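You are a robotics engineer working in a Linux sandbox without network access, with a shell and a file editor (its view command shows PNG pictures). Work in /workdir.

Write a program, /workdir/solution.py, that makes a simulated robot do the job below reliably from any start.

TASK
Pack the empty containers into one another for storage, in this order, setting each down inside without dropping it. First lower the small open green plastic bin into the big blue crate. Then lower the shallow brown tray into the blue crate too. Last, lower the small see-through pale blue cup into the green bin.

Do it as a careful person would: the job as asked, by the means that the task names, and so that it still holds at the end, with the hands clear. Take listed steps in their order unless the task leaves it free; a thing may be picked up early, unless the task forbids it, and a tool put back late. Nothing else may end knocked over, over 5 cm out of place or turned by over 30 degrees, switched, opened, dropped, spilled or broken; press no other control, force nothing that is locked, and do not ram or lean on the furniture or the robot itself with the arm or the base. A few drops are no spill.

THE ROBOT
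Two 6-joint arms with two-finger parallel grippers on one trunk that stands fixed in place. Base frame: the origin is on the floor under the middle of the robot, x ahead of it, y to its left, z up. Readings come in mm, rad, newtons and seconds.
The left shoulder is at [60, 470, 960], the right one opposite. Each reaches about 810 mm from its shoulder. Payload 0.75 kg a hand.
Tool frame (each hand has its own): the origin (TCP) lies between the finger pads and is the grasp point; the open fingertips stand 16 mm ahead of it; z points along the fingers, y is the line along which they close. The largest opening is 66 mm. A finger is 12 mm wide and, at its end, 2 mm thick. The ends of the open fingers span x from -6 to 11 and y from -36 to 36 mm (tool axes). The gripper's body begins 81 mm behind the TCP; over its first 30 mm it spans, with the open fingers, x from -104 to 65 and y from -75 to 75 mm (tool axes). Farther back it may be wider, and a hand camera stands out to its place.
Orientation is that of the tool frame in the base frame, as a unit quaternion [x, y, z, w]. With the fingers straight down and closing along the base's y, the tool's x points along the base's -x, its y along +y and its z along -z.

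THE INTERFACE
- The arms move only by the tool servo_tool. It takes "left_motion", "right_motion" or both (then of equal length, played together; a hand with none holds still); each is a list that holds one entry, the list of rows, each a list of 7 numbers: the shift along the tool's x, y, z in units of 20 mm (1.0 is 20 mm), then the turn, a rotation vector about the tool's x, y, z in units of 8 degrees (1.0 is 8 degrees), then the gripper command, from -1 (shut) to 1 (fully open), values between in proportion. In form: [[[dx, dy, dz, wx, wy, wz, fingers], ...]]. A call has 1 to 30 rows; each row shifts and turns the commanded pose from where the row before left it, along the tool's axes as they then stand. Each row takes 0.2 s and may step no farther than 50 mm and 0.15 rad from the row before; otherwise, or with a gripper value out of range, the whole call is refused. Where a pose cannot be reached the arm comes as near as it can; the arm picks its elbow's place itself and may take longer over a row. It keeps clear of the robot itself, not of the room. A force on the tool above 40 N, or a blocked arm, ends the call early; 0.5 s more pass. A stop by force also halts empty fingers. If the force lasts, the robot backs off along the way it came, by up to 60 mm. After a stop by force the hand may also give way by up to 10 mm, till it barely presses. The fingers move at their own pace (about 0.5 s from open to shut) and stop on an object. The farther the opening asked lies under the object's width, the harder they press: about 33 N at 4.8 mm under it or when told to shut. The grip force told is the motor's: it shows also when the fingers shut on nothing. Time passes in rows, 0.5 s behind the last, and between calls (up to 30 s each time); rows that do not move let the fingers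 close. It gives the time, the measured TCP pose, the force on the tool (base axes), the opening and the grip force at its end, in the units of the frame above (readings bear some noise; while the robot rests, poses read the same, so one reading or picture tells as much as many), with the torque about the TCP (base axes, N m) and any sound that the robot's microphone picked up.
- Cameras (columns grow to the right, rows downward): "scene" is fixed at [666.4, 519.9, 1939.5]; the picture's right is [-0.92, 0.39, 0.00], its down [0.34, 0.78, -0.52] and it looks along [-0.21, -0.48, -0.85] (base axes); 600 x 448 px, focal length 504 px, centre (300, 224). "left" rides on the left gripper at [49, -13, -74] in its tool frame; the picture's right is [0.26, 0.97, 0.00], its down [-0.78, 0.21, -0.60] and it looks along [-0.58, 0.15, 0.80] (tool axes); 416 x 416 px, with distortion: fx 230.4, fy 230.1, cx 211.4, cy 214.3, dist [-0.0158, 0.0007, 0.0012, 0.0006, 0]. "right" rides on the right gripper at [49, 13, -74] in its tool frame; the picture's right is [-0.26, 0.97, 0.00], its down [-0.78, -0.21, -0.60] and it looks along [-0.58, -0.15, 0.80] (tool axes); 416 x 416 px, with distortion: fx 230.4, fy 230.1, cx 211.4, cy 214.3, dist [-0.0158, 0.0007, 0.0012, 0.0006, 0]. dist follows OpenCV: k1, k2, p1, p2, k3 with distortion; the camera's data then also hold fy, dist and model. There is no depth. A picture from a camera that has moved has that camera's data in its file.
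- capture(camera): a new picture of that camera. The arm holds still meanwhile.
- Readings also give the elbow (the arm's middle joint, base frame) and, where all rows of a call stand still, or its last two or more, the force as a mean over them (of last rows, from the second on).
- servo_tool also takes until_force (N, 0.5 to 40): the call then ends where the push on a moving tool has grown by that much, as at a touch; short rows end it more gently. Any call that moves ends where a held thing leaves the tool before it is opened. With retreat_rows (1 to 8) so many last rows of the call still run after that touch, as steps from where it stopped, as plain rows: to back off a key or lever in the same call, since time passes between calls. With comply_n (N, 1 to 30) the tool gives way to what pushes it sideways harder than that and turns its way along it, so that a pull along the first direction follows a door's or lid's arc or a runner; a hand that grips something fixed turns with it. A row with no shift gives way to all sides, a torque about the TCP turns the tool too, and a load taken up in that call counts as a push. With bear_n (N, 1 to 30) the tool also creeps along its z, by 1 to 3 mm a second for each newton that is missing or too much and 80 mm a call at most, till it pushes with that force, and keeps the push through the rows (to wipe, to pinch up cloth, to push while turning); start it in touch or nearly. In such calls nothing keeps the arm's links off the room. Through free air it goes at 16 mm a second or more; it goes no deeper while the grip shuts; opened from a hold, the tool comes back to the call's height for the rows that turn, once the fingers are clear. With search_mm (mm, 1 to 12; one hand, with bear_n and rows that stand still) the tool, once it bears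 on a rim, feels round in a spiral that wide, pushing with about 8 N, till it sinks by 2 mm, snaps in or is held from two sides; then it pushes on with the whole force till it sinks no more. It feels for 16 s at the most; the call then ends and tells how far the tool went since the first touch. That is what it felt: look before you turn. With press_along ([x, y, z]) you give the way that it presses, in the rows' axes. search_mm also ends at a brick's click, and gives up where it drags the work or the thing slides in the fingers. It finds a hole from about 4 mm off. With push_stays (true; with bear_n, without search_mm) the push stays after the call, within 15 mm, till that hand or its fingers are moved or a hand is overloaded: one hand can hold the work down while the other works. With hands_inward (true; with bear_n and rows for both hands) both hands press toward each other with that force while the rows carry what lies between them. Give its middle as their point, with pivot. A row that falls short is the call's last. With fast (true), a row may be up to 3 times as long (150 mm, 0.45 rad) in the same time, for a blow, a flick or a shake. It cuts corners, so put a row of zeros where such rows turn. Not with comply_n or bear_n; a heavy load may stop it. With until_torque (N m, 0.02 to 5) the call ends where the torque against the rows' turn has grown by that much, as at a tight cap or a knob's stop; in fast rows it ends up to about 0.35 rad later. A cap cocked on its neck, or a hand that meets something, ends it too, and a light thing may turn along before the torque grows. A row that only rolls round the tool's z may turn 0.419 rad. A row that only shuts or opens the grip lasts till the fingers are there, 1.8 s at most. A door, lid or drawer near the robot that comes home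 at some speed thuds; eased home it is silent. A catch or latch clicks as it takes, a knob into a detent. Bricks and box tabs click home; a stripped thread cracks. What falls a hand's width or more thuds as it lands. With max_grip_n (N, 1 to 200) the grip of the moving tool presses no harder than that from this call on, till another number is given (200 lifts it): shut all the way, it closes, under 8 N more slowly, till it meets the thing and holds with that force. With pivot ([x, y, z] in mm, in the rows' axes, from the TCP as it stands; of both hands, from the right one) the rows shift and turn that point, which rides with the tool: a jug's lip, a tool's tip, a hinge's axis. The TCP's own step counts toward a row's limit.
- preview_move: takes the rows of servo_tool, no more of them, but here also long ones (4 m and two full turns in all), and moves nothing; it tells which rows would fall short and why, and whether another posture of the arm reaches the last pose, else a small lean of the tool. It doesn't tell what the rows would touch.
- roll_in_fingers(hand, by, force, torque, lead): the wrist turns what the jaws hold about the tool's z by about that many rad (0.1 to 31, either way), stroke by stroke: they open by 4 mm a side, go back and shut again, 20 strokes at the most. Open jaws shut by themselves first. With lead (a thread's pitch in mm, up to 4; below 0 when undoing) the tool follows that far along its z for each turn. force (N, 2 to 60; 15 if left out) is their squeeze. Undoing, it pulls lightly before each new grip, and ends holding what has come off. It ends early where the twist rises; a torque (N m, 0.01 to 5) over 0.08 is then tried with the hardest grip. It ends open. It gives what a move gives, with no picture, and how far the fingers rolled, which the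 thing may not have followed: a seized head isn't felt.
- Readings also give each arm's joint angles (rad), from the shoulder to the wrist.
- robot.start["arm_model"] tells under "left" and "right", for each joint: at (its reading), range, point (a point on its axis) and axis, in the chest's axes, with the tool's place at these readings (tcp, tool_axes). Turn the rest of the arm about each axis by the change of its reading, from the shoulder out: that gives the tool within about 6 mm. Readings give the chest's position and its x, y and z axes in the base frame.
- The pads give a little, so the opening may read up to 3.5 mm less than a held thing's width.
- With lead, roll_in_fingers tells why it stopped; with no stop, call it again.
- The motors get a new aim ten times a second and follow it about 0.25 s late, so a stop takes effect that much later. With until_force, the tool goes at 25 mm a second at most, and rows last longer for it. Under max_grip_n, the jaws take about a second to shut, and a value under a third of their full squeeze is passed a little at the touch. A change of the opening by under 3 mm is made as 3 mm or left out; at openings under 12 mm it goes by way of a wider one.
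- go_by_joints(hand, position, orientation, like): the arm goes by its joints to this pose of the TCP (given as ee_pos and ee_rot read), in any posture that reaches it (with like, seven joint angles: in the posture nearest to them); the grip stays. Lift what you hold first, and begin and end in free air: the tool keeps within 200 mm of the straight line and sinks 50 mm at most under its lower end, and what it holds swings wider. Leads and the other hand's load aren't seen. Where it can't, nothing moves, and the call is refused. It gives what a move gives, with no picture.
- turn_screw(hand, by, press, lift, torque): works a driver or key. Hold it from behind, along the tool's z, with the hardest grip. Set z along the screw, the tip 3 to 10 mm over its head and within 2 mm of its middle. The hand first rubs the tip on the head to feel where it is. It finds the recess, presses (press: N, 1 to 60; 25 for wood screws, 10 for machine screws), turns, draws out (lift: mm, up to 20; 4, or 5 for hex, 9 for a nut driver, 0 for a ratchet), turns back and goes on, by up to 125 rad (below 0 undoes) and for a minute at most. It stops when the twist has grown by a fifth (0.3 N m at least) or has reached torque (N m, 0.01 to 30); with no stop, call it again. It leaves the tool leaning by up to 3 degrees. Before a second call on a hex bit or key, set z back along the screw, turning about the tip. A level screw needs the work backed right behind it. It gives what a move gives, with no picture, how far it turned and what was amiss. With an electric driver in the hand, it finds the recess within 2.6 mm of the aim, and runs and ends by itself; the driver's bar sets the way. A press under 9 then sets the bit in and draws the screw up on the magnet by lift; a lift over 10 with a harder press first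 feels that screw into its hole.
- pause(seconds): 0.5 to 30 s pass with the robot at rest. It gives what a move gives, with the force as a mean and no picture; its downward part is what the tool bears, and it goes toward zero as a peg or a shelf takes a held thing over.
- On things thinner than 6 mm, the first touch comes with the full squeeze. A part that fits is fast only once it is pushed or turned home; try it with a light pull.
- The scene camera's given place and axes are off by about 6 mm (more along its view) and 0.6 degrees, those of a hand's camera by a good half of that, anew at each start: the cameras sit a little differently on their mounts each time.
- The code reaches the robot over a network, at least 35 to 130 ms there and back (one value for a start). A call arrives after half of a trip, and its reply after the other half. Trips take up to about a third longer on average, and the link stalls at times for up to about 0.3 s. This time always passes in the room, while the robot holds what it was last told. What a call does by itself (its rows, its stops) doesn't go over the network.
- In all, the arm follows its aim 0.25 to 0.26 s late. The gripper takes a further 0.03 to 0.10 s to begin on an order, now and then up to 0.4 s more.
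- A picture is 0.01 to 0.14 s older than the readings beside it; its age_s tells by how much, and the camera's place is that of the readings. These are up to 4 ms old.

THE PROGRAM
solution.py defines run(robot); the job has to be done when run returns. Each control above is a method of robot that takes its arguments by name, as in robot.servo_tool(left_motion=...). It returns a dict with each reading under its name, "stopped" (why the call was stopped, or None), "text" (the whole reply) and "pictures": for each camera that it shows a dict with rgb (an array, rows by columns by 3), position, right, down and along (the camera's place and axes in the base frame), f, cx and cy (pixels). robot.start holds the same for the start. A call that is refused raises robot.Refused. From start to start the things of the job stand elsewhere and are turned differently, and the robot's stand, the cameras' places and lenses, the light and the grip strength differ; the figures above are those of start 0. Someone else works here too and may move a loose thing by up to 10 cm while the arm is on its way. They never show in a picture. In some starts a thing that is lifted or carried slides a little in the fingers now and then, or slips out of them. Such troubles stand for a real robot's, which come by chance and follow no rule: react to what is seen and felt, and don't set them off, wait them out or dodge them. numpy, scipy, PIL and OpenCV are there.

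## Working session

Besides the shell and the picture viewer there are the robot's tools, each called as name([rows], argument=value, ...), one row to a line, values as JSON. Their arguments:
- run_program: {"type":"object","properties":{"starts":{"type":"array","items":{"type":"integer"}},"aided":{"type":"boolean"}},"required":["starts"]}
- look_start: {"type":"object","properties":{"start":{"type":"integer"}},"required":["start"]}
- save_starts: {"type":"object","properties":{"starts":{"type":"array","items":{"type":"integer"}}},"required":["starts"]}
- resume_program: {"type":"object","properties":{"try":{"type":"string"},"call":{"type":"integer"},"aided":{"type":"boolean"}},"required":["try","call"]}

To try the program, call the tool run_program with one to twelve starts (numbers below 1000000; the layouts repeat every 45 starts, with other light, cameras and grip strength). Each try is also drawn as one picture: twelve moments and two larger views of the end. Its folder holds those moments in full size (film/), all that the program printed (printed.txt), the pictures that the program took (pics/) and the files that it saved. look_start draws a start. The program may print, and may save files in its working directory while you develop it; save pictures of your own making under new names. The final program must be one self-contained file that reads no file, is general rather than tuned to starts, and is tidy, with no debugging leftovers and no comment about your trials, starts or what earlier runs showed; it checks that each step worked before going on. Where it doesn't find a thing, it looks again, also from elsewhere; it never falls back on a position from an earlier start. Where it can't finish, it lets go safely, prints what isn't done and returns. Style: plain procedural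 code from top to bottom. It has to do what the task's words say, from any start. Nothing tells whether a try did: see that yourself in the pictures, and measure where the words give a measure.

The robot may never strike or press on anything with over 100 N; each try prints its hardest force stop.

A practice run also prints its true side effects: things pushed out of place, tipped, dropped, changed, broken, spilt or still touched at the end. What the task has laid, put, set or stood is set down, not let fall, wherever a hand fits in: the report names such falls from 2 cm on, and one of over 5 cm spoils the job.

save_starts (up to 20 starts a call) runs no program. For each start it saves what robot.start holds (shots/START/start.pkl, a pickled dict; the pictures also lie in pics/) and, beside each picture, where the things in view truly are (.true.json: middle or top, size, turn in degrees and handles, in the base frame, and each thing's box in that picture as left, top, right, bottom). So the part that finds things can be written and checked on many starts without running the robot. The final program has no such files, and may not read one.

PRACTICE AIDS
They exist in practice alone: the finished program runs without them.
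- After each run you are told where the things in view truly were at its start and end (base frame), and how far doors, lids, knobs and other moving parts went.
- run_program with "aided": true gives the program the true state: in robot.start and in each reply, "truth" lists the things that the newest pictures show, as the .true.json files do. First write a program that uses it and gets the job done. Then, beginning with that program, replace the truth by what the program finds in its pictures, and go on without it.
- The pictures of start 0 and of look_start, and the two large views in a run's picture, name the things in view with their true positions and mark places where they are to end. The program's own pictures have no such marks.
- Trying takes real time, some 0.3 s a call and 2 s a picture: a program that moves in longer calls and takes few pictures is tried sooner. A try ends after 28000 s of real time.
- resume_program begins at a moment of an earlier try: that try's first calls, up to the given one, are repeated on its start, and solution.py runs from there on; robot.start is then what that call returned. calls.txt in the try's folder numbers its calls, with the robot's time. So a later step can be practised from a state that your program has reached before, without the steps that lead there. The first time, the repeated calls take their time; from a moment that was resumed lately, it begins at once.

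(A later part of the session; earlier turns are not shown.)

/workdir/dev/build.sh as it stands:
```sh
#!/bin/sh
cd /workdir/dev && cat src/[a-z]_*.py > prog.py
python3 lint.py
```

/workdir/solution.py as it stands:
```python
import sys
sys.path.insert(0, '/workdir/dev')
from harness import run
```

run_program(starts=[1,3,6,9,13,29], aided=true)

```text
start 1: the program ran to its end; ended at 239 s after 150 calls; force stops 0; side effects: finds tray was dropped, not set down; finds tray was let fall 10 cm into its place; picture: runs/021_start1/film.png
truly, at the start (base frame, mm): capsule box middle [420.0, -354.0, 935.0], turned 175.0 degrees; can box middle [483.0, 51.0, 994.0], turned 180.0 degrees; finds tray middle [455.0, 337.0, 921.0], turned 114.0 degrees; dosing cup middle [606.0, -320.0, 939.0], turned -145.0 degrees; freshener button middle [618.0, -622.0, 1079.0], slid to -0.0 (shut 0.0, open 4.0); scouring sponge middle [628.0, 349.0, 987.0]; air freshener middle [618.0, -622.0, 989.0], turned -125.0 degrees; dish cloth middle [641.0, 349.0, 953.0], its own corners [[640.0, 397.0, 946.0], [634.0, 391.0, 947.0], [569.0, 376.0, 941.0], [585.0, 381.0, 950.0]], 38% lying open; sponge middle [625.0, 340.0, 928.0]; tap spout middle [731.0, 536.0, 1105.0], turned to -37.0 degrees (shut -37.0, open 20.0)
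truly, at the end (base frame, mm): capsule box middle [405.0, 79.0, 943.0], turned -84.0 degrees; can box middle [483.0, 51.0, 994.0], turned 180.0 degrees; finds tray middle [577.0, 62.0, 925.0], turned 91.0 degrees; dosing cup middle [394.0, 94.0, 951.0], turned -61.0 degrees; freshener button middle [618.0, -622.0, 1079.0], slid to -0.0 (shut 0.0, open 4.0); scouring sponge middle [628.0, 349.0, 987.0]; air freshener middle [618.0, -622.0, 989.0], turned -125.0 degrees; dish cloth middle [641.0, 349.0, 953.0], its own corners [[640.0, 397.0, 946.0], [634.0, 391.0, 947.0], [569.0, 376.0, 941.0], [585.0, 381.0, 950.0]], 38% lying open; sponge middle [625.0, 340.0, 928.0]
truly, parts that move: freshener button slides from 0 (shut) to 4 (open) mm: -0 at the start, -0 to -0 on the way, -0 at the end; tap spout turns from -37 (shut) to 20 (open) degrees: -37 at the start, -37 to -37 on the way, -37 at the end; cold tap turns from 0 (shut) to 90 (open) degrees: 0 at the start, 0 to 0 on the way, 0 at the end; boiler spur switch turns from -10 (shut) to 10 (open) degrees: 10 at the start, 10 to 10 on the way, 10 at the end
Setback in pack: the tray has slipped out of the fingers
calls 147 real 304

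start 3: the program ran to its end; ended at 223 s after 141 calls; force stops 0; side effects: none; picture: runs/021_start3/film.png
truly, at the start (base frame, mm): capsule box middle [381.0, -437.0, 935.0], turned -133.0 degrees; can box middle [495.0, -56.0, 994.0], turned -5.0 degrees; finds tray middle [481.0, 274.0, 921.0], turned 94.0 degrees; dosing cup middle [573.0, -345.0, 939.0], turned 13.0 degrees; freshener button middle [618.0, -722.0, 1079.0], slid to -0.0 (shut 0.0, open 4.0); scouring sponge middle [628.0, 249.0, 987.0]; tap spout middle [731.0, 436.0, 1105.0], turned to -37.0 degrees (shut -37.0, open 20.0); air freshener middle [618.0, -722.0, 989.0], turned -125.0 degrees
truly, at the end (base frame, mm): capsule box middle [569.0, -110.0, 943.0], turned -100.0 degrees; can box middle [495.0, -56.0, 994.0], turned -5.0 degrees; finds tray middle [406.0, -5.0, 925.0], turned -83.0 degrees; dosing cup middle [575.0, -93.0, 951.0], turned 53.0 degrees; freshener button middle [618.0, -722.0, 1079.0], slid to -0.0 (shut 0.0, open 4.0); air freshener middle [618.0, -722.0, 989.0], turned -125.0 degrees; tap spout middle [731.0, 436.0, 1105.0], turned to -37.0 degrees (shut -37.0, open 20.0); scouring sponge middle [628.0, 249.0, 987.0]
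truly, parts that move: freshener button slides from 0 (shut) to 4 (open) mm: -0 at the start, -0 to -0 on the way, -0 at the end; tap spout turns from -37 (shut) to 20 (open) degrees: -37 at the start, -37 to -37 on the way, -37 at the end; cold tap turns from 0 (shut) to 90 (open) degrees: 0 at the start, 0 to 0 on the way, 0 at the end; hot tap turns from 0 (shut) to 90 (open) degrees: -0 at the start, -0 to -0 on the way, -0 at the end; boiler spur switch turns from -10 (shut) to 10 (open) degrees: 10 at the start, 10 to 10 on the way, 10 at the end
Setback in pack: the tray has slipped out of the fingers
calls 138 real 274

start 6: the program ran to its end; ended at 217 s after 147 calls; force stops 0; side effects: none; picture: runs/021_start6/film.png
truly, at the start (base frame, mm): capsule box middle [377.0, -281.0, 935.0], turned 126.0 degrees; can box middle [503.0, 88.0, 994.0], turned -89.0 degrees; finds tray middle [419.0, 407.0, 921.0], turned 35.0 degrees; dosing cup middle [562.0, -196.0, 939.0], turned 130.0 degrees; freshener button middle [568.0, -572.0, 1079.0], slid to -0.0 (shut 0.0, open 4.0); air freshener middle [568.0, -572.0, 989.0], turned -125.0 degrees; scouring sponge middle [578.0, 399.0, 987.0]; dish cloth middle [591.0, 399.0, 953.0], its own corners [[590.0, 447.0, 946.0], [584.0, 441.0, 947.0], [519.0, 426.0, 941.0], [535.0, 431.0, 950.0]], 38% lying open; sponge middle [575.0, 390.0, 928.0]; tap spout middle [681.0, 586.0, 1105.0], turned to -37.0 degrees (shut -37.0, open 20.0); lid middle [632.0, 303.0, 997.0], turned -100.0 degrees; liner pack middle [705.0, -505.0, 1099.0]; caddy lid middle [715.0, -500.0, 1080.0], turned -122.0 degrees; pine oil bottle middle [632.0, 303.0, 959.0], turned -100.0 degrees
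truly, at the end (base frame, mm): capsule box middle [517.0, 4.0, 943.0], turned -176.0 degrees; can box middle [503.0, 88.0, 994.0], turned -89.0 degrees; finds tray middle [458.0, 180.0, 925.0], turned -171.0 degrees; dosing cup middle [537.0, 11.0, 951.0], turned -178.0 degrees; freshener button middle [568.0, -572.0, 1079.0], slid to -0.0 (shut 0.0, open 4.0); scouring sponge middle [578.0, 399.0, 987.0]; air freshener middle [568.0, -572.0, 989.0], turned -125.0 degrees; dish cloth middle [591.0, 399.0, 953.0], its own corners [[590.0, 447.0, 946.0], [584.0, 441.0, 947.0], [519.0, 426.0, 941.0], [535.0, 431.0, 950.0]], 38% lying open; sponge middle [575.0, 390.0, 928.0]; lid middle [632.0, 303.0, 997.0], turned -100.0 degrees; liner pack middle [705.0, -505.0, 1099.0]; pine oil bottle middle [632.0, 303.0, 959.0], turned -100.0 degrees; caddy lid middle [715.0, -500.0, 1080.0], turned -122.0 degrees
truly, parts that move: freshener button slides from 0 (shut) to 4 (open) mm: -0 at the start, -0 to -0 on the way, -0 at the end; tap spout turns from -37 (shut) to 20 (open) degrees: -37 at the start, -37 to -37 on the way, -37 at the end; cold tap turns from 0 (shut) to 90 (open) degrees: 0 at the start, 0 to 0 on the way, 0 at the end; hot tap turns from 0 (shut) to 90 (open) degrees: -0 at the start, -0 to -0 on the way, -0 at the end; boiler spur switch turns from -10 (shut) to 10 (open) degrees: 10 at the start, 10 to 10 on the way, 10 at the end
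Setback in pack: the cup has slipped out of the fingers
calls 144 real 263

start 9: the program ran to its end; ended at 217 s after 143 calls; force stops 0; side effects: none; picture: runs/021_start9/film.png
truly, at the start (base frame, mm): capsule box middle [399.0, -390.0, 935.0], turned 123.0 degrees; can box middle [520.0, 37.0, 994.0], turned -90.0 degrees; finds tray middle [471.0, 363.0, 921.0], turned -84.0 degrees; dosing cup middle [614.0, -369.0, 939.0], turned -137.0 degrees; freshener button middle [618.0, -622.0, 1079.0], slid to -0.0 (shut 0.0, open 4.0); scouring sponge middle [628.0, 349.0, 987.0]; air freshener middle [618.0, -622.0, 989.0], turned -125.0 degrees; dish cloth middle [641.0, 349.0, 953.0], its own corners [[640.0, 397.0, 946.0], [634.0, 391.0, 947.0], [569.0, 376.0, 941.0], [585.0, 381.0, 950.0]], 38% lying open; sponge middle [625.0, 340.0, 928.0]; tap spout middle [731.0, 536.0, 1105.0], turned to -37.0 degrees (shut -37.0, open 20.0)
truly, at the end (base frame, mm): capsule box middle [555.0, -24.0, 943.0], turned -149.0 degrees; can box middle [520.0, 37.0, 994.0], turned -90.0 degrees; finds tray middle [468.0, 147.0, 925.0], turned 0.0 degrees; dosing cup middle [561.0, -28.0, 951.0], turned -144.0 degrees; freshener button middle [618.0, -622.0, 1079.0], slid to -0.0 (shut 0.0, open 4.0); air freshener middle [618.0, -622.0, 989.0], turned -125.0 degrees; scouring sponge middle [628.0, 349.0, 987.0]; dish cloth middle [641.0, 349.0, 953.0], its own corners [[640.0, 397.0, 946.0], [634.0, 391.0, 947.0], [569.0, 376.0, 941.0], [585.0, 381.0, 950.0]], 38% lying open; sponge middle [625.0, 340.0, 928.0]; tap spout middle [731.0, 536.0, 1105.0], turned to -37.0 degrees (shut -37.0, open 20.0)
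truly, parts that move: freshener button slides from 0 (shut) to 4 (open) mm: -0 at the start, -0 to -0 on the way, -0 at the end; tap spout turns from -37 (shut) to 20 (open) degrees: -37 at the start, -37 to -37 on the way, -37 at the end; cold tap turns from 0 (shut) to 90 (open) degrees: 0 at the start, 0 to 0 on the way, 0 at the end; hot tap turns from 0 (shut) to 90 (open) degrees: -0 at the start, -0 to -0 on the way, -0 at the end; boiler spur switch turns from -10 (shut) to 10 (open) degrees: 10 at the start, 10 to 10 on the way, 10 at the end; room light switch turns from -10 (shut) to 10 (open) degrees: 10 at the start, 10 to 10 on the way, 10 at the end
Setback in pack: the bin has slipped out of the fingers
calls 140 real 277

start 13: the program ran to its end; ended at 214 s after 148 calls; force stops 0; side effects: none; picture: runs/021_start13/film.png
truly, at the start (base frame, mm): capsule box middle [401.0, -357.0, 935.0], turned 139.0 degrees; can box middle [492.0, 46.0, 994.0], turned 87.0 degrees; finds tray middle [501.0, 352.0, 921.0], turned -70.0 degrees; dosing cup middle [573.0, -397.0, 939.0], turned 51.0 degrees; room light switch middle [245.0, -690.0, 1174.0], turned to 10.0 degrees (shut -10.0, open 10.0); freshener button middle [618.0, -622.0, 1079.0], slid to -0.0 (shut 0.0, open 4.0); scouring sponge middle [628.0, 349.0, 987.0]; air freshener middle [618.0, -622.0, 989.0], turned -125.0 degrees; dish cloth middle [641.0, 349.0, 953.0], its own corners [[640.0, 397.0, 946.0], [634.0, 391.0, 947.0], [569.0, 376.0, 941.0], [585.0, 381.0, 950.0]], 38% lying open; sponge middle [625.0, 340.0, 928.0]; tap spout middle [731.0, 536.0, 1105.0], turned to -37.0 degrees (shut -37.0, open 20.0)
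truly, at the end (base frame, mm): capsule box middle [520.0, -36.0, 943.0], turned 177.0 degrees; can box middle [492.0, 46.0, 994.0], turned 87.0 degrees; finds tray middle [479.0, 152.0, 925.0], turned -4.0 degrees; dosing cup middle [537.0, -44.0, 951.0], turned 56.0 degrees; room light switch middle [245.0, -690.0, 1174.0], turned to 10.0 degrees (shut -10.0, open 10.0); freshener button middle [618.0, -622.0, 1079.0], slid to -0.0 (shut 0.0, open 4.0); air freshener middle [618.0, -622.0, 989.0], turned -125.0 degrees; scouring sponge middle [628.0, 349.0, 987.0]; dish cloth middle [641.0, 349.0, 953.0], its own corners [[640.0, 397.0, 946.0], [634.0, 391.0, 947.0], [569.0, 376.0, 941.0], [585.0, 381.0, 950.0]], 38% lying open; sponge middle [625.0, 340.0, 928.0]; tap spout middle [731.0, 536.0, 1105.0], turned to -37.0 degrees (shut -37.0, open 20.0)
truly, parts that move: room light switch turns from -10 (shut) to 10 (open) degrees: 10 at the start, 10 to 10 on the way, 10 at the end; freshener button slides from 0 (shut) to 4 (open) mm: -0 at the start, -0 to -0 on the way, -0 at the end; tap spout turns from -37 (shut) to 20 (open) degrees: -37 at the start, -37 to -37 on the way, -37 at the end; cold tap turns from 0 (shut) to 90 (open) degrees: 0 at the start, 0 to 0 on the way, 0 at the end; hot tap turns from 0 (shut) to 90 (open) degrees: -0 at the start, -0 to -0 on the way, -0 at the end; boiler spur switch turns from -10 (shut) to 10 (open) degrees: 10 at the start, 10 to 10 on the way, 10 at the end; second filling valve turns from 0 (shut) to 90 (open) degrees: -0 at the start, -0 to -0 on the way, -0 at the end; first filling valve turns from 0 (shut) to 90 (open) degrees: -0 at the start, -0 to -0 on the way, -0 at the end
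Setback in pack: the bin has slipped out of the fingers
Setback in pack: it does not show where it was
calls 145 real 274

start 29: the program ran to its end; ended at 201 s after 143 calls; force stops 0; side effects: none; picture: runs/021_start29/film.png
truly, at the start (base frame, mm): capsule box middle [418.0, -308.0, 935.0], turned -159.0 degrees; can box middle [520.0, 37.0, 994.0], turned -90.0 degrees; finds tray middle [442.0, 372.0, 921.0], turned 173.0 degrees; dosing cup middle [582.0, -206.0, 939.0], turned 0.0 degrees; freshener button middle [618.0, -622.0, 1079.0], slid to -0.0 (shut 0.0, open 4.0); scouring sponge middle [628.0, 349.0, 987.0]; air freshener middle [618.0, -622.0, 989.0], turned -125.0 degrees; dish cloth middle [641.0, 349.0, 953.0], its own corners [[640.0, 397.0, 946.0], [634.0, 391.0, 947.0], [569.0, 376.0, 941.0], [585.0, 381.0, 950.0]], 38% lying open; sponge middle [625.0, 340.0, 928.0]; tap spout middle [731.0, 536.0, 1105.0], turned to -37.0 degrees (shut -37.0, open 20.0)
truly, at the end (base frame, mm): capsule box middle [545.0, -40.0, 943.0], turned 177.0 degrees; can box middle [520.0, 37.0, 994.0], turned -90.0 degrees; finds tray middle [552.0, 126.0, 925.0], turned -179.0 degrees; dosing cup middle [565.0, -47.0, 951.0], turned -20.0 degrees; freshener button middle [618.0, -622.0, 1079.0], slid to -0.0 (shut 0.0, open 4.0); air freshener middle [618.0, -622.0, 989.0], turned -125.0 degrees; scouring sponge middle [628.0, 349.0, 987.0]; sponge middle [625.0, 340.0, 928.0]; dish cloth middle [641.0, 349.0, 953.0], its own corners [[640.0, 397.0, 946.0], [634.0, 391.0, 947.0], [569.0, 376.0, 941.0], [585.0, 381.0, 950.0]], 38% lying open; tap spout middle [731.0, 536.0, 1105.0], turned to -37.0 degrees (shut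 -37.0, open 20.0)
truly, parts that move: freshener button slides from 0 (shut) to 4 (open) mm: -0 at the start, -0 to -0 on the way, -0 at the end; tap spout turns from -37 (shut) to 20 (open) degrees: -37 at the start, -37 to -37 on the way, -37 at the end; cold tap turns from 0 (shut) to 90 (open) degrees: 0 at the start, 0 to 0 on the way, 0 at the end; hot tap turns from 0 (shut) to 90 (open) degrees: -0 at the start, -0 to -0 on the way, -0 at the end; boiler spur switch turns from -10 (shut) to 10 (open) degrees: 10 at the start, 10 to 10 on the way, 10 at the end
Setback in pack: the cup has slipped out of the fingers
calls 140 real 243
```

```bash
cd /workdir/dev; python3 sm.py 021; cat inject.json
```

```text
start1 
  bin r c3 t12 30/30: 37/1 30/1 g2.0 H(-0,-0,6 20/19) >(-0,-3,-1 18) T3 
  tray l c4 t21 27/36: 53/1 42/1 T-1 g2.0 H(1,2,1 15/16) >(3,2,2 18) !!INJECTED ['tray', 5, 0.9] [511.9, 94.5, 1044.5] !!pack: the tray has slipped out of the fingers 
  tray l c35 t9 26/35: 83/1 72/.99 T-1 g2.0 H(2,1,2 13/13) >(2,2,1 13) T0 
  cup r c7 t26 27/25: 66/1 53/.98 g5.8 H(-1,2,4 13/15) >(3,4,5 15) T0
start3 
  bin r c2 t15 43/35: 36/1 33/1 g2.2 H(-4,1,4 10/10) T4 
  tray l c9 t21 23/27: 45/1 33/.97 T3 g1.9 !!INJECTED ['tray', 2, 0.6] [413.5, 278.8, 1057.8] !!pack: the tray has slipped out of the fingers 
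  tray l c10 t21 23/27: 45/1 33/1 T1 g1.9 H(1,-2,1 23/24) >(0,1,2 24) T2 
  cup r c6 t26 28/24: 63/.98 53/.98 g2.6 H(1,5,2 10/18) T0
start6 
  bin r c12 t21 22/27: 30/1 25/1 g2.2 H(4,-2,5 21/21) >(-0,-4,0 19) T3 
  tray l c6 t3 30/33: 43/1 35/1 T-1 g2.1 H(0,-3,-1 25/24) T-0 
  cup r c10 t31 25/25: 62/.99 60/.97 g6.0 H(7,-2,-1 10/17) !!INJECTED ['cup', 6, 0.9] [501.1, 16.5, 1013.7] !!pack: the cup has slipped out of the fingers 
  cup l c8 t28 30/27: 60/1 59/.98 g5.9 H(2,-4,-2 12/19) T-1
start9 
  bin r c5 t18 29/34: 33/1 33/.97 g2.2 !!INJECTED ['bin', 3, 0.95] [412.3, -72.7, 1141.8] !!pack: the bin has slipped out of the fingers ?bin@r12 
  bin r c12 t30 25/29: 65/1 45/.87 g2.2 H(-0,0,-0 15/15) >(2,0,1 14) T-0 
  tray l c2 t9 33/29: 46/1 39/.97 T-2 g2.2 H(0,-0,-1 21/23) >(4,-0,0 22) T-1 
  cup r c12 t31 23/23: 65/1 65/1 g3.7 H(4,1,3 12/16) T0
start13 
  bin r c2 t6 31/35: 38/.97 34/1 g2.2 !!INJECTED ['bin', 2, 0.5] [326.2, -303.9, 1047.0] !!pack: the bin has slipped out of the fingers 
  bin r c3 t12 29/32: 30/1 ?bin@r14 !!pack: it does not show where it was 
  bin r c2 t12 29/39: 32/1 32/1 g2.2 H(0,-0,6 15/15) >(0,-1,-0 13) T3 
  tray l c3 t27 29/35: 52/1 35/.97 T-0 g2.0 H(-6,-1,1 4/4) >(2,3,2 4) T-0 
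  cup r c5 t23 29/28: 66/.99 61/.96 g3.6 H(4,1,6 11/12) >(0,5,3 13) T-0
start29 
  bin r c4 t18 33/35: 36/1 28/1 g2.1 H(-3,-3,5 16/15) T5 
  tray l c0 t0 35/39: 61/1 43/1 T-3 g2.0 H(2,-0,2 6/6) T0 
  cup r c11 t31 25/26: 60/1 54/.98 g6.1 !!INJECTED ['cup', 2, 0.3] [527.8, -216.0, 1013.3] !!pack: the cup has slipped out of the fingers 
  cup r c10 t31 25/27: 63/.98 59/.98 g6.0 H(1,4,3 14/19) T-0
[]
```

```bash
cd /workdir/dev && ./build.sh && cp prog.py ../solution.py && wc -l ../solution.py && sed -n 1,330p ../solution.py
```

```text
1113 ../solution.py
"""Lower the green bin and the brown tray into the blue crate, then the cup into the bin.

Each thing is found by fitting its outline to the pictures, pinched by one wall, carried over the crate's rim
and lowered till it touches. Lengths are in mm, angles in rad, and poses are 4 x 4 frames in the base's axes.
"""
from functools import cache

import cv2
import numpy as np
from scipy.spatial.transform import Rotation

SIDES = ('left', 'right')
UP = np.array([0.0, 0.0, 1.0])
CUBE = np.array([(x, y, z) for x in (-1, 1) for y in (-1, 1) for z in (-1, 1)], float)

# A thing's frame lies in the middle of its foot. Outlines are (half length, half width, corner radius).
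SHAPES = {
    'crate': dict(top=(193, 173, 16), foot=(186, 166, 13), height=160, lip=7, floor=4),
    'bin': dict(top=(83, 68, 14), foot=(80, 65, 11), height=50, lip=7, floor=4),
    'tray': dict(top=(88, 53, 14), foot=(85, 50, 11), height=14, lip=7, floor=4),
    'cup': dict(top=(33, 33, 33), foot=(23, 23, 23), height=58, lip=1, floor=2),
}
GOES_INTO = {'bin': 'crate', 'tray': 'crate', 'cup': 'bin'}
MAY_HOLD = {'crate': (), 'bin': ('crate',), 'tray': ('crate',), 'cup': ('bin', 'tray', 'crate')}
WORKTOP = 912.0
CEILING = 1430.0
PALE = np.array([208.0, 197.0, 181.0])
STRICTNESS = (1.0, 0.6, 1.5)

SHOULDER = {'left': np.array([60.0, 470.0, 960.0]), 'right': np.array([60.0, -470.0, 960.0])}
UPPER_ARM, FOREARM, HAND = 305.9, 300.0, 199.7
REACH = 599.0
WIDE_OPEN = 66.0
FINGER_TIP = np.array([(-6.3, 33, -12), (-1.5, 33, 16), (8.8, 33, 16), (15.5, 41.5, -12)])

# A bias is a shift along x, y and z, then turns: of the scene camera about these axes, or of an arm's six joints.
# The doubt is how large it may be, the drift how much it changes between looks.
SCENE_DOUBT = (6, 6, 6, 0.01, 0.01, 0.01, 0, 0, 0)
ARM_DOUBT = (14, 14, 2, 0.02, 0.02, 0.02, 0.045, 0.045, 0.045)
ARM_DRIFT = (0, 0, 0, 0.003, 0.003, 0.003, 0.008, 0.008, 0.008)

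# A pinch has the TCP this far in from the rim's edge and this high over the foot, and leans as the wall does.
# The margin is the room that the thing should have round it where it is set down. The caution weighs how far the
# hand overhangs it at the pick: the lower the hand comes, the sooner it meets other things.
PINCH = {
    'bin': dict(inset=4, height=35, lean=0.0, opening=40, margin=40, caution=0.2),
    'tray': dict(inset=4, height=22, lean=0.0, opening=32, margin=40, caution=0.6),
    'cup': dict(inset=1, height=50, lean=0.16, opening=36, margin=30, caution=0.2),
}
RELEASE = 22.0
EMPTY_GAP = 0.8
STRAIGHT = 35.0
PLACE_STEPS = (0, 2, 2, 25, 25, 0.3)
TOO_COSTLY = 200.0
TRIES = 7


# ---------------------------------------------------------------- geometry

def frame(position=(0, 0, 0), turn=(0, 0, 0)):
    """Frames from positions and rotation vectors."""
    position, turn = np.broadcast_arrays(np.asarray(position, float), np.asarray(turn, float))
    result = np.zeros(position.shape[:-1] + (4, 4))
    result[..., :3, :3] = Rotation.from_rotvec(turn.reshape(-1, 3).copy()).as_matrix().reshape(turn.shape + (3,))
    result[..., :3, 3] = position
    result[..., 3, 3] = 1
    return result


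def vectors(x, y, z):
    return np.stack(np.broadcast_arrays(x, y, z), -1).astype(float)


def standing(x, y, z, yaw):
    return frame(vectors(x, y, z), vectors(0, 0, yaw))


def placed(pose, points):
    return points @ np.swapaxes(pose[..., :3, :3], -1, -2) + pose[..., None, :3, 3]


def nudged(pose, shift=(0, 0, 0), turn=(0, 0, 0)):
    """The pose shifted, and turned about its own origin, along the base's axes."""
    result = frame(turn=turn) @ pose
    result[..., :3, 3] = pose[..., :3, 3]
    return frame(shift) @ result


def raised(pose, height):
    return nudged(pose, height * UP)


def turn_of(matrix):
    return Rotation.from_matrix(matrix[:3, :3]).as_rotvec()


def unit(vector):
    return vector / (np.linalg.norm(vector, axis=-1, keepdims=True) + 1e-9)


def ramp(value, low, high):
    return np.clip((value - low) / (high - low), 0, 1)


def ring(outline, z, per_side, per_corner):
    """Points round a rounded rectangle at height z, and their outward normals."""
    a, b, radius = outline
    if a == radius:
        angle = np.linspace(0, 2 * np.pi, 4 * per_side, endpoint=False)
        normal = vectors(np.cos(angle), np.sin(angle), 0)
        return normal * radius + z * UP, normal
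    angle = np.r_[np.zeros(per_side), np.linspace(0, np.pi / 2, per_corner + 2)[1:-1]]
    along = np.r_[np.linspace(-1, 1, per_side), np.ones(per_corner)]
    normal = vectors(np.cos(angle), np.sin(angle), 0)
    points, normals = [], []
    for quarter, (out, half) in enumerate([(a, b), (b, a)] * 2):
        turn = standing(0, 0, 0, quarter * np.pi / 2)
        points.append(placed(turn, vectors(out - radius, along * (half - radius), z) + radius * normal))
        normals.append(placed(turn, normal))
    return np.vstack(points), np.vstack(normals)


@cache
def rings(name, per_side, per_corner):
    shape = SHAPES[name]
    top, normal = ring(shape['top'], shape['height'], per_side, per_corner)
    return top, ring(shape['foot'], 0, per_side, per_corner)[0], normal


def skeleton(name):
    return np.vstack(rings(name, 8, 1)[:2])


def corner_distance(u, v):
    return np.hypot(np.maximum(u, 0), np.maximum(v, 0)) + np.minimum(np.maximum(u, v), 0)


def beyond(outline, points):
    """How far the points lie outside the outline, seen from above (negative within it)."""
    a, b, radius = outline
    return corner_distance(np.abs(points[..., 0]) - a + radius, np.abs(points[..., 1]) - b + radius) - radius


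def inner(name):
    a, b, radius = SHAPES[name]['top']
    lip = SHAPES[name]['lip']
    return a - lip, b - lip, radius - lip


def within(job, name, point):
    """Whether the point lies over that container's opening."""
    pose = job['where'].get(name)
    return pose is not None and beyond(inner(name), placed(np.linalg.inv(pose), point[None]))[0] < 0


def floor_height(job, name):
    return job['where'][name][2, 3] + SHAPES[name]['floor']


def support_height(job, name, point):
    for container in MAY_HOLD[name]:
        if within(job, container, point):
            return floor_height(job, container)
    return WORKTOP


def packed(job, name):
    pose = job['where'].get(name)
    return pose is not None and within(job, GOES_INTO[name], pose[:3, 3])


def difference(name, one, other):
    """How far the rim of a thing lies, at the worst, from where it lies in the other pose."""
    top = rings(name, 5, 1)[0]
    return np.abs(beyond(SHAPES[name]['top'], placed(np.linalg.inv(one) @ other, top))).max()


# ---------------------------------------------------------------- the arms' shape and reach

def edges(x, y, z, spacing=20):
    """Points along the edges of a box."""
    lines = [np.linspace(low, high, int(np.ceil((high - low) / spacing)) + 1) for low, high in (x, y, z)]
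    points = np.stack(np.meshgrid(*lines), -1).reshape(-1, 3)
    return points[np.sum([np.isin(points[:, i], limits) for i, limits in enumerate((x, y, z))], 0) >= 2]


def finger(sign, gap, margin=0):
    return np.array([(across * (width + margin), sign * (gap / 2 + out), z)
                     for z, width, thick in ((15 + margin, 9, 2), (-15, 20, 15), (-35, 26, 22), (-58, 32, 28))
                     for across in (-1, 1) for out in (-margin, thick + margin)], float)


@cache
def hand_parts(side):
    """The rail, the two cameras and the motor of a gripper, in its tool frame."""
    lens = 13 if side == 'right' else -13
    return [edges((-20, 20), (-76, 76), (-100, -72)), edges((33, 63), (lens - 13, lens + 13), (-90, -66), 30),
            edges((-110, -58), (-22, 22), (-138, -95), 26), edges((-42, 33), (-18, 18), (-135, -75), 38)]


def hand_points(side, gap):
    return np.vstack([finger(-1, gap), finger(1, gap), *hand_parts(side)])


def joint_levers(side, tool):
    """How the tool shifts (first three rows) and turns with each part of an arm's bias."""
    elbow, wrist, _ = posture(side, tool)
    across, forearm = unit(np.cross(UP, wrist - SHOULDER[side])), unit(wrist - elbow)
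    axes = np.array([UP, across, across, forearm, unit(np.cross(forearm, tool[:3, 2])), tool[:3, 2]])
    points = np.array([SHOULDER[side], SHOULDER[side], elbow, wrist, wrist, wrist])
    return np.vstack([np.eye(3, 6), np.hstack([np.cross(axes, tool[:3, 3] - points), axes])]).T


def true_pose(job, side, reading):
    """Where the tool is at this reading, given its arm's bias."""
    return nudged(reading, *np.split(joint_levers(side, reading) @ job['bias'][side], 2))


def read_pose(job, side, tool):
    """The reading at which the tool is at this pose, or as near to it as the arm reaches."""
    reading = tool
    for _ in range(3):
        reading = nudged(tool, *np.split(-joint_levers(side, reading) @ job['bias'][side], 2))
    for _ in range(3):
        out = posture(side, reading)[1] - SHOULDER[side]
        reading = nudged(reading, -unit(out * (1, 1, 0)) * np.clip(np.linalg.norm(out) - REACH - 1, 0, 40))
    return reading


def reading_of(reply, side):
    return frame(reply[side + '_ee_pos'], Rotation.from_quat(reply[side + '_ee_rot']).as_rotvec())


def tool_now(job, side):
    return true_pose(job, side, reading_of(job['reply'], side))


def posture(side, tools):
    """The elbow's and the wrist's places for these tool poses, and the reach that is left (negative if none)."""
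    along = tools[..., :3, 2]
    wrist = tools[..., :3, 3] - HAND * along
    out = wrist - SHOULDER[side]
    span = np.linalg.norm(out, axis=-1)
    azimuth = np.arctan2(out[..., 1], out[..., 0])
    bent = np.clip(span, 100, UPPER_ARM + FOREARM - 0.01)
    rise = np.arcsin(out[..., 2] / span) + np.arccos((UPPER_ARM**2 + bent**2 - FOREARM**2) / (2 * UPPER_ARM * bent))
    elbow = SHOULDER[side] + UPPER_ARM * vectors(np.cos(rise) * np.cos(azimuth), np.cos(rise) * np.sin(azimuth),
                                                 np.sin(rise))
    forearm = unit(wrist - elbow)
    bend = np.arccos(np.clip((along * forearm).sum(-1), -1, 1))
    hinge = unit(np.cross(forearm, along))
    roll = np.arctan2((tools[..., :3, 0] * hinge).sum(-1), (tools[..., :3, 1] * hinge).sum(-1))
    joints = np.min([2.13 - bend, bend - 0.4, 2.4 - np.abs(roll), rise - 0.2], 0)
    return elbow, wrist, np.minimum(REACH - span, 200 * joints)


def leaning(position, heading, tilt):
    """Tool poses that close across the heading, with the fingers tilted from straight down toward it."""
    return standing(*np.moveaxis(position, -1, 0), heading) @ frame(turn=vectors(0, np.pi - tilt, 0))


def arm_points(job, side, tools, gap):
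    """Points on the fingers (the first 32), the gripper and the forearm, the radius round each, and the reach left."""
    shift = job['bias'][side][:3]
    elbow, wrist, slack = posture(side, frame(-shift) @ tools)
    hand = hand_points(side, gap)
    neck = vectors(0, 0, np.array([-150, -175, -200]))
    share = np.linspace(0.08, 0.8, 10)
    forearm = shift + wrist[..., None, :] + share[:, None] * (elbow - wrist)[..., None, :]
    points = np.concatenate([placed(tools, np.vstack([hand, neck])), forearm], -2)
    return points, np.r_[np.zeros(len(hand)), [36] * 3, np.where(share < 0.5, 30, 20)], slack


# ---------------------------------------------------------------- finding things in pictures

def camera_pose(picture):
    axes = Rotation.from_matrix(np.c_[picture['right'], picture['down'], picture['along']])
    return frame(picture['position'], axes.as_rotvec())


def white_balance(picture):
    """The factors that give the worktop and the walls their usual pale colour, whatever the light and the camera."""
    pixels, gain = picture['rgb'][picture['rgb'].max(-1) < 253].astype(float), 1
    for _ in range(2):
        pale = pixels[np.ptp(pixels * gain, axis=1) < 0.1 * (pixels * gain).sum(1) + 2]
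        gain = PALE / np.median(pale[pale.sum(1) >= np.percentile(pale.sum(1), 60)], 0)
    return gain


def aimed(job, view, bias):
    """Where the view's camera is if its stand, or the joints of its arm, are off by this much."""
    return nudged(view['told'], *np.split(view['levers'] @ bias, 2)) @ job['mount'][view['camera']]


def make_view(job, camera, picture):
    """An undistorted picture with its camera's pose and a mask of what the arms hide in it."""
    image, focal = picture['rgb'], picture['f']
    if 'dist' in picture:
        lens, ideal = (np.array([[focal, 0, picture['cx']], [0, fy, picture['cy']], [0, 0, 1]])
                       for fy in (picture['fy'], focal))
        maps = cv2.initUndistortRectifyMap(lens, np.array(picture['dist'], float), None, ideal,
                                           image.shape[1::-1], cv2.CV_32FC1)
        image = cv2.remap(image, *maps, cv2.INTER_LINEAR, borderMode=cv2.BORDER_REPLICATE)
    told = camera_pose(picture) @ np.linalg.inv(job['told_mount'][camera])
    view = dict(camera=camera, image=np.float32(image * job['gain'][camera]), focal=focal,
                centre=(picture['cx'], picture['cy']), hidden=np.zeros(image.shape[:2], np.float32),
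                told=told, levers=joint_levers(camera, told) if camera in SIDES else np.eye(6, 9))
    view['pose'] = aimed(job, view, job['bias'][camera])
    for side in SIDES:
        tool = true_pose(job, side, told) if side == camera else tool_now(job, side)
        for sign in (-1, 1):
            hide(view, placed(tool, finger(sign, job['reply'][side + '_finger_gap'], 3 if side == camera else 10)))
        if side != camera:
            elbow, wrist, _ = posture(side, tool)
            for part in hand_parts(side):
                hide(view, placed(tool, part), 12)
            for limb in ((SHOULDER[side], elbow), (elbow, wrist), (wrist, placed(tool, -100 * UP[None])[0])):
                hide(view, np.array(limb), 32)
    return view


def project(view, points, pose=None):
    pose = view['pose'] if pose is None else pose
    local = (points - pose[:3, 3]) @ pose[:3, :3]
    return local[..., :2] / np.maximum(local[..., 2:], 1) * view['focal'] + view['centre'], local[..., 2]


def hide(view, points, margin=0):
    pixels, depth = project(view, (points[:, None] + CUBE * margin).reshape(-1, 3))
    if (depth > 3).sum() > 2:
```

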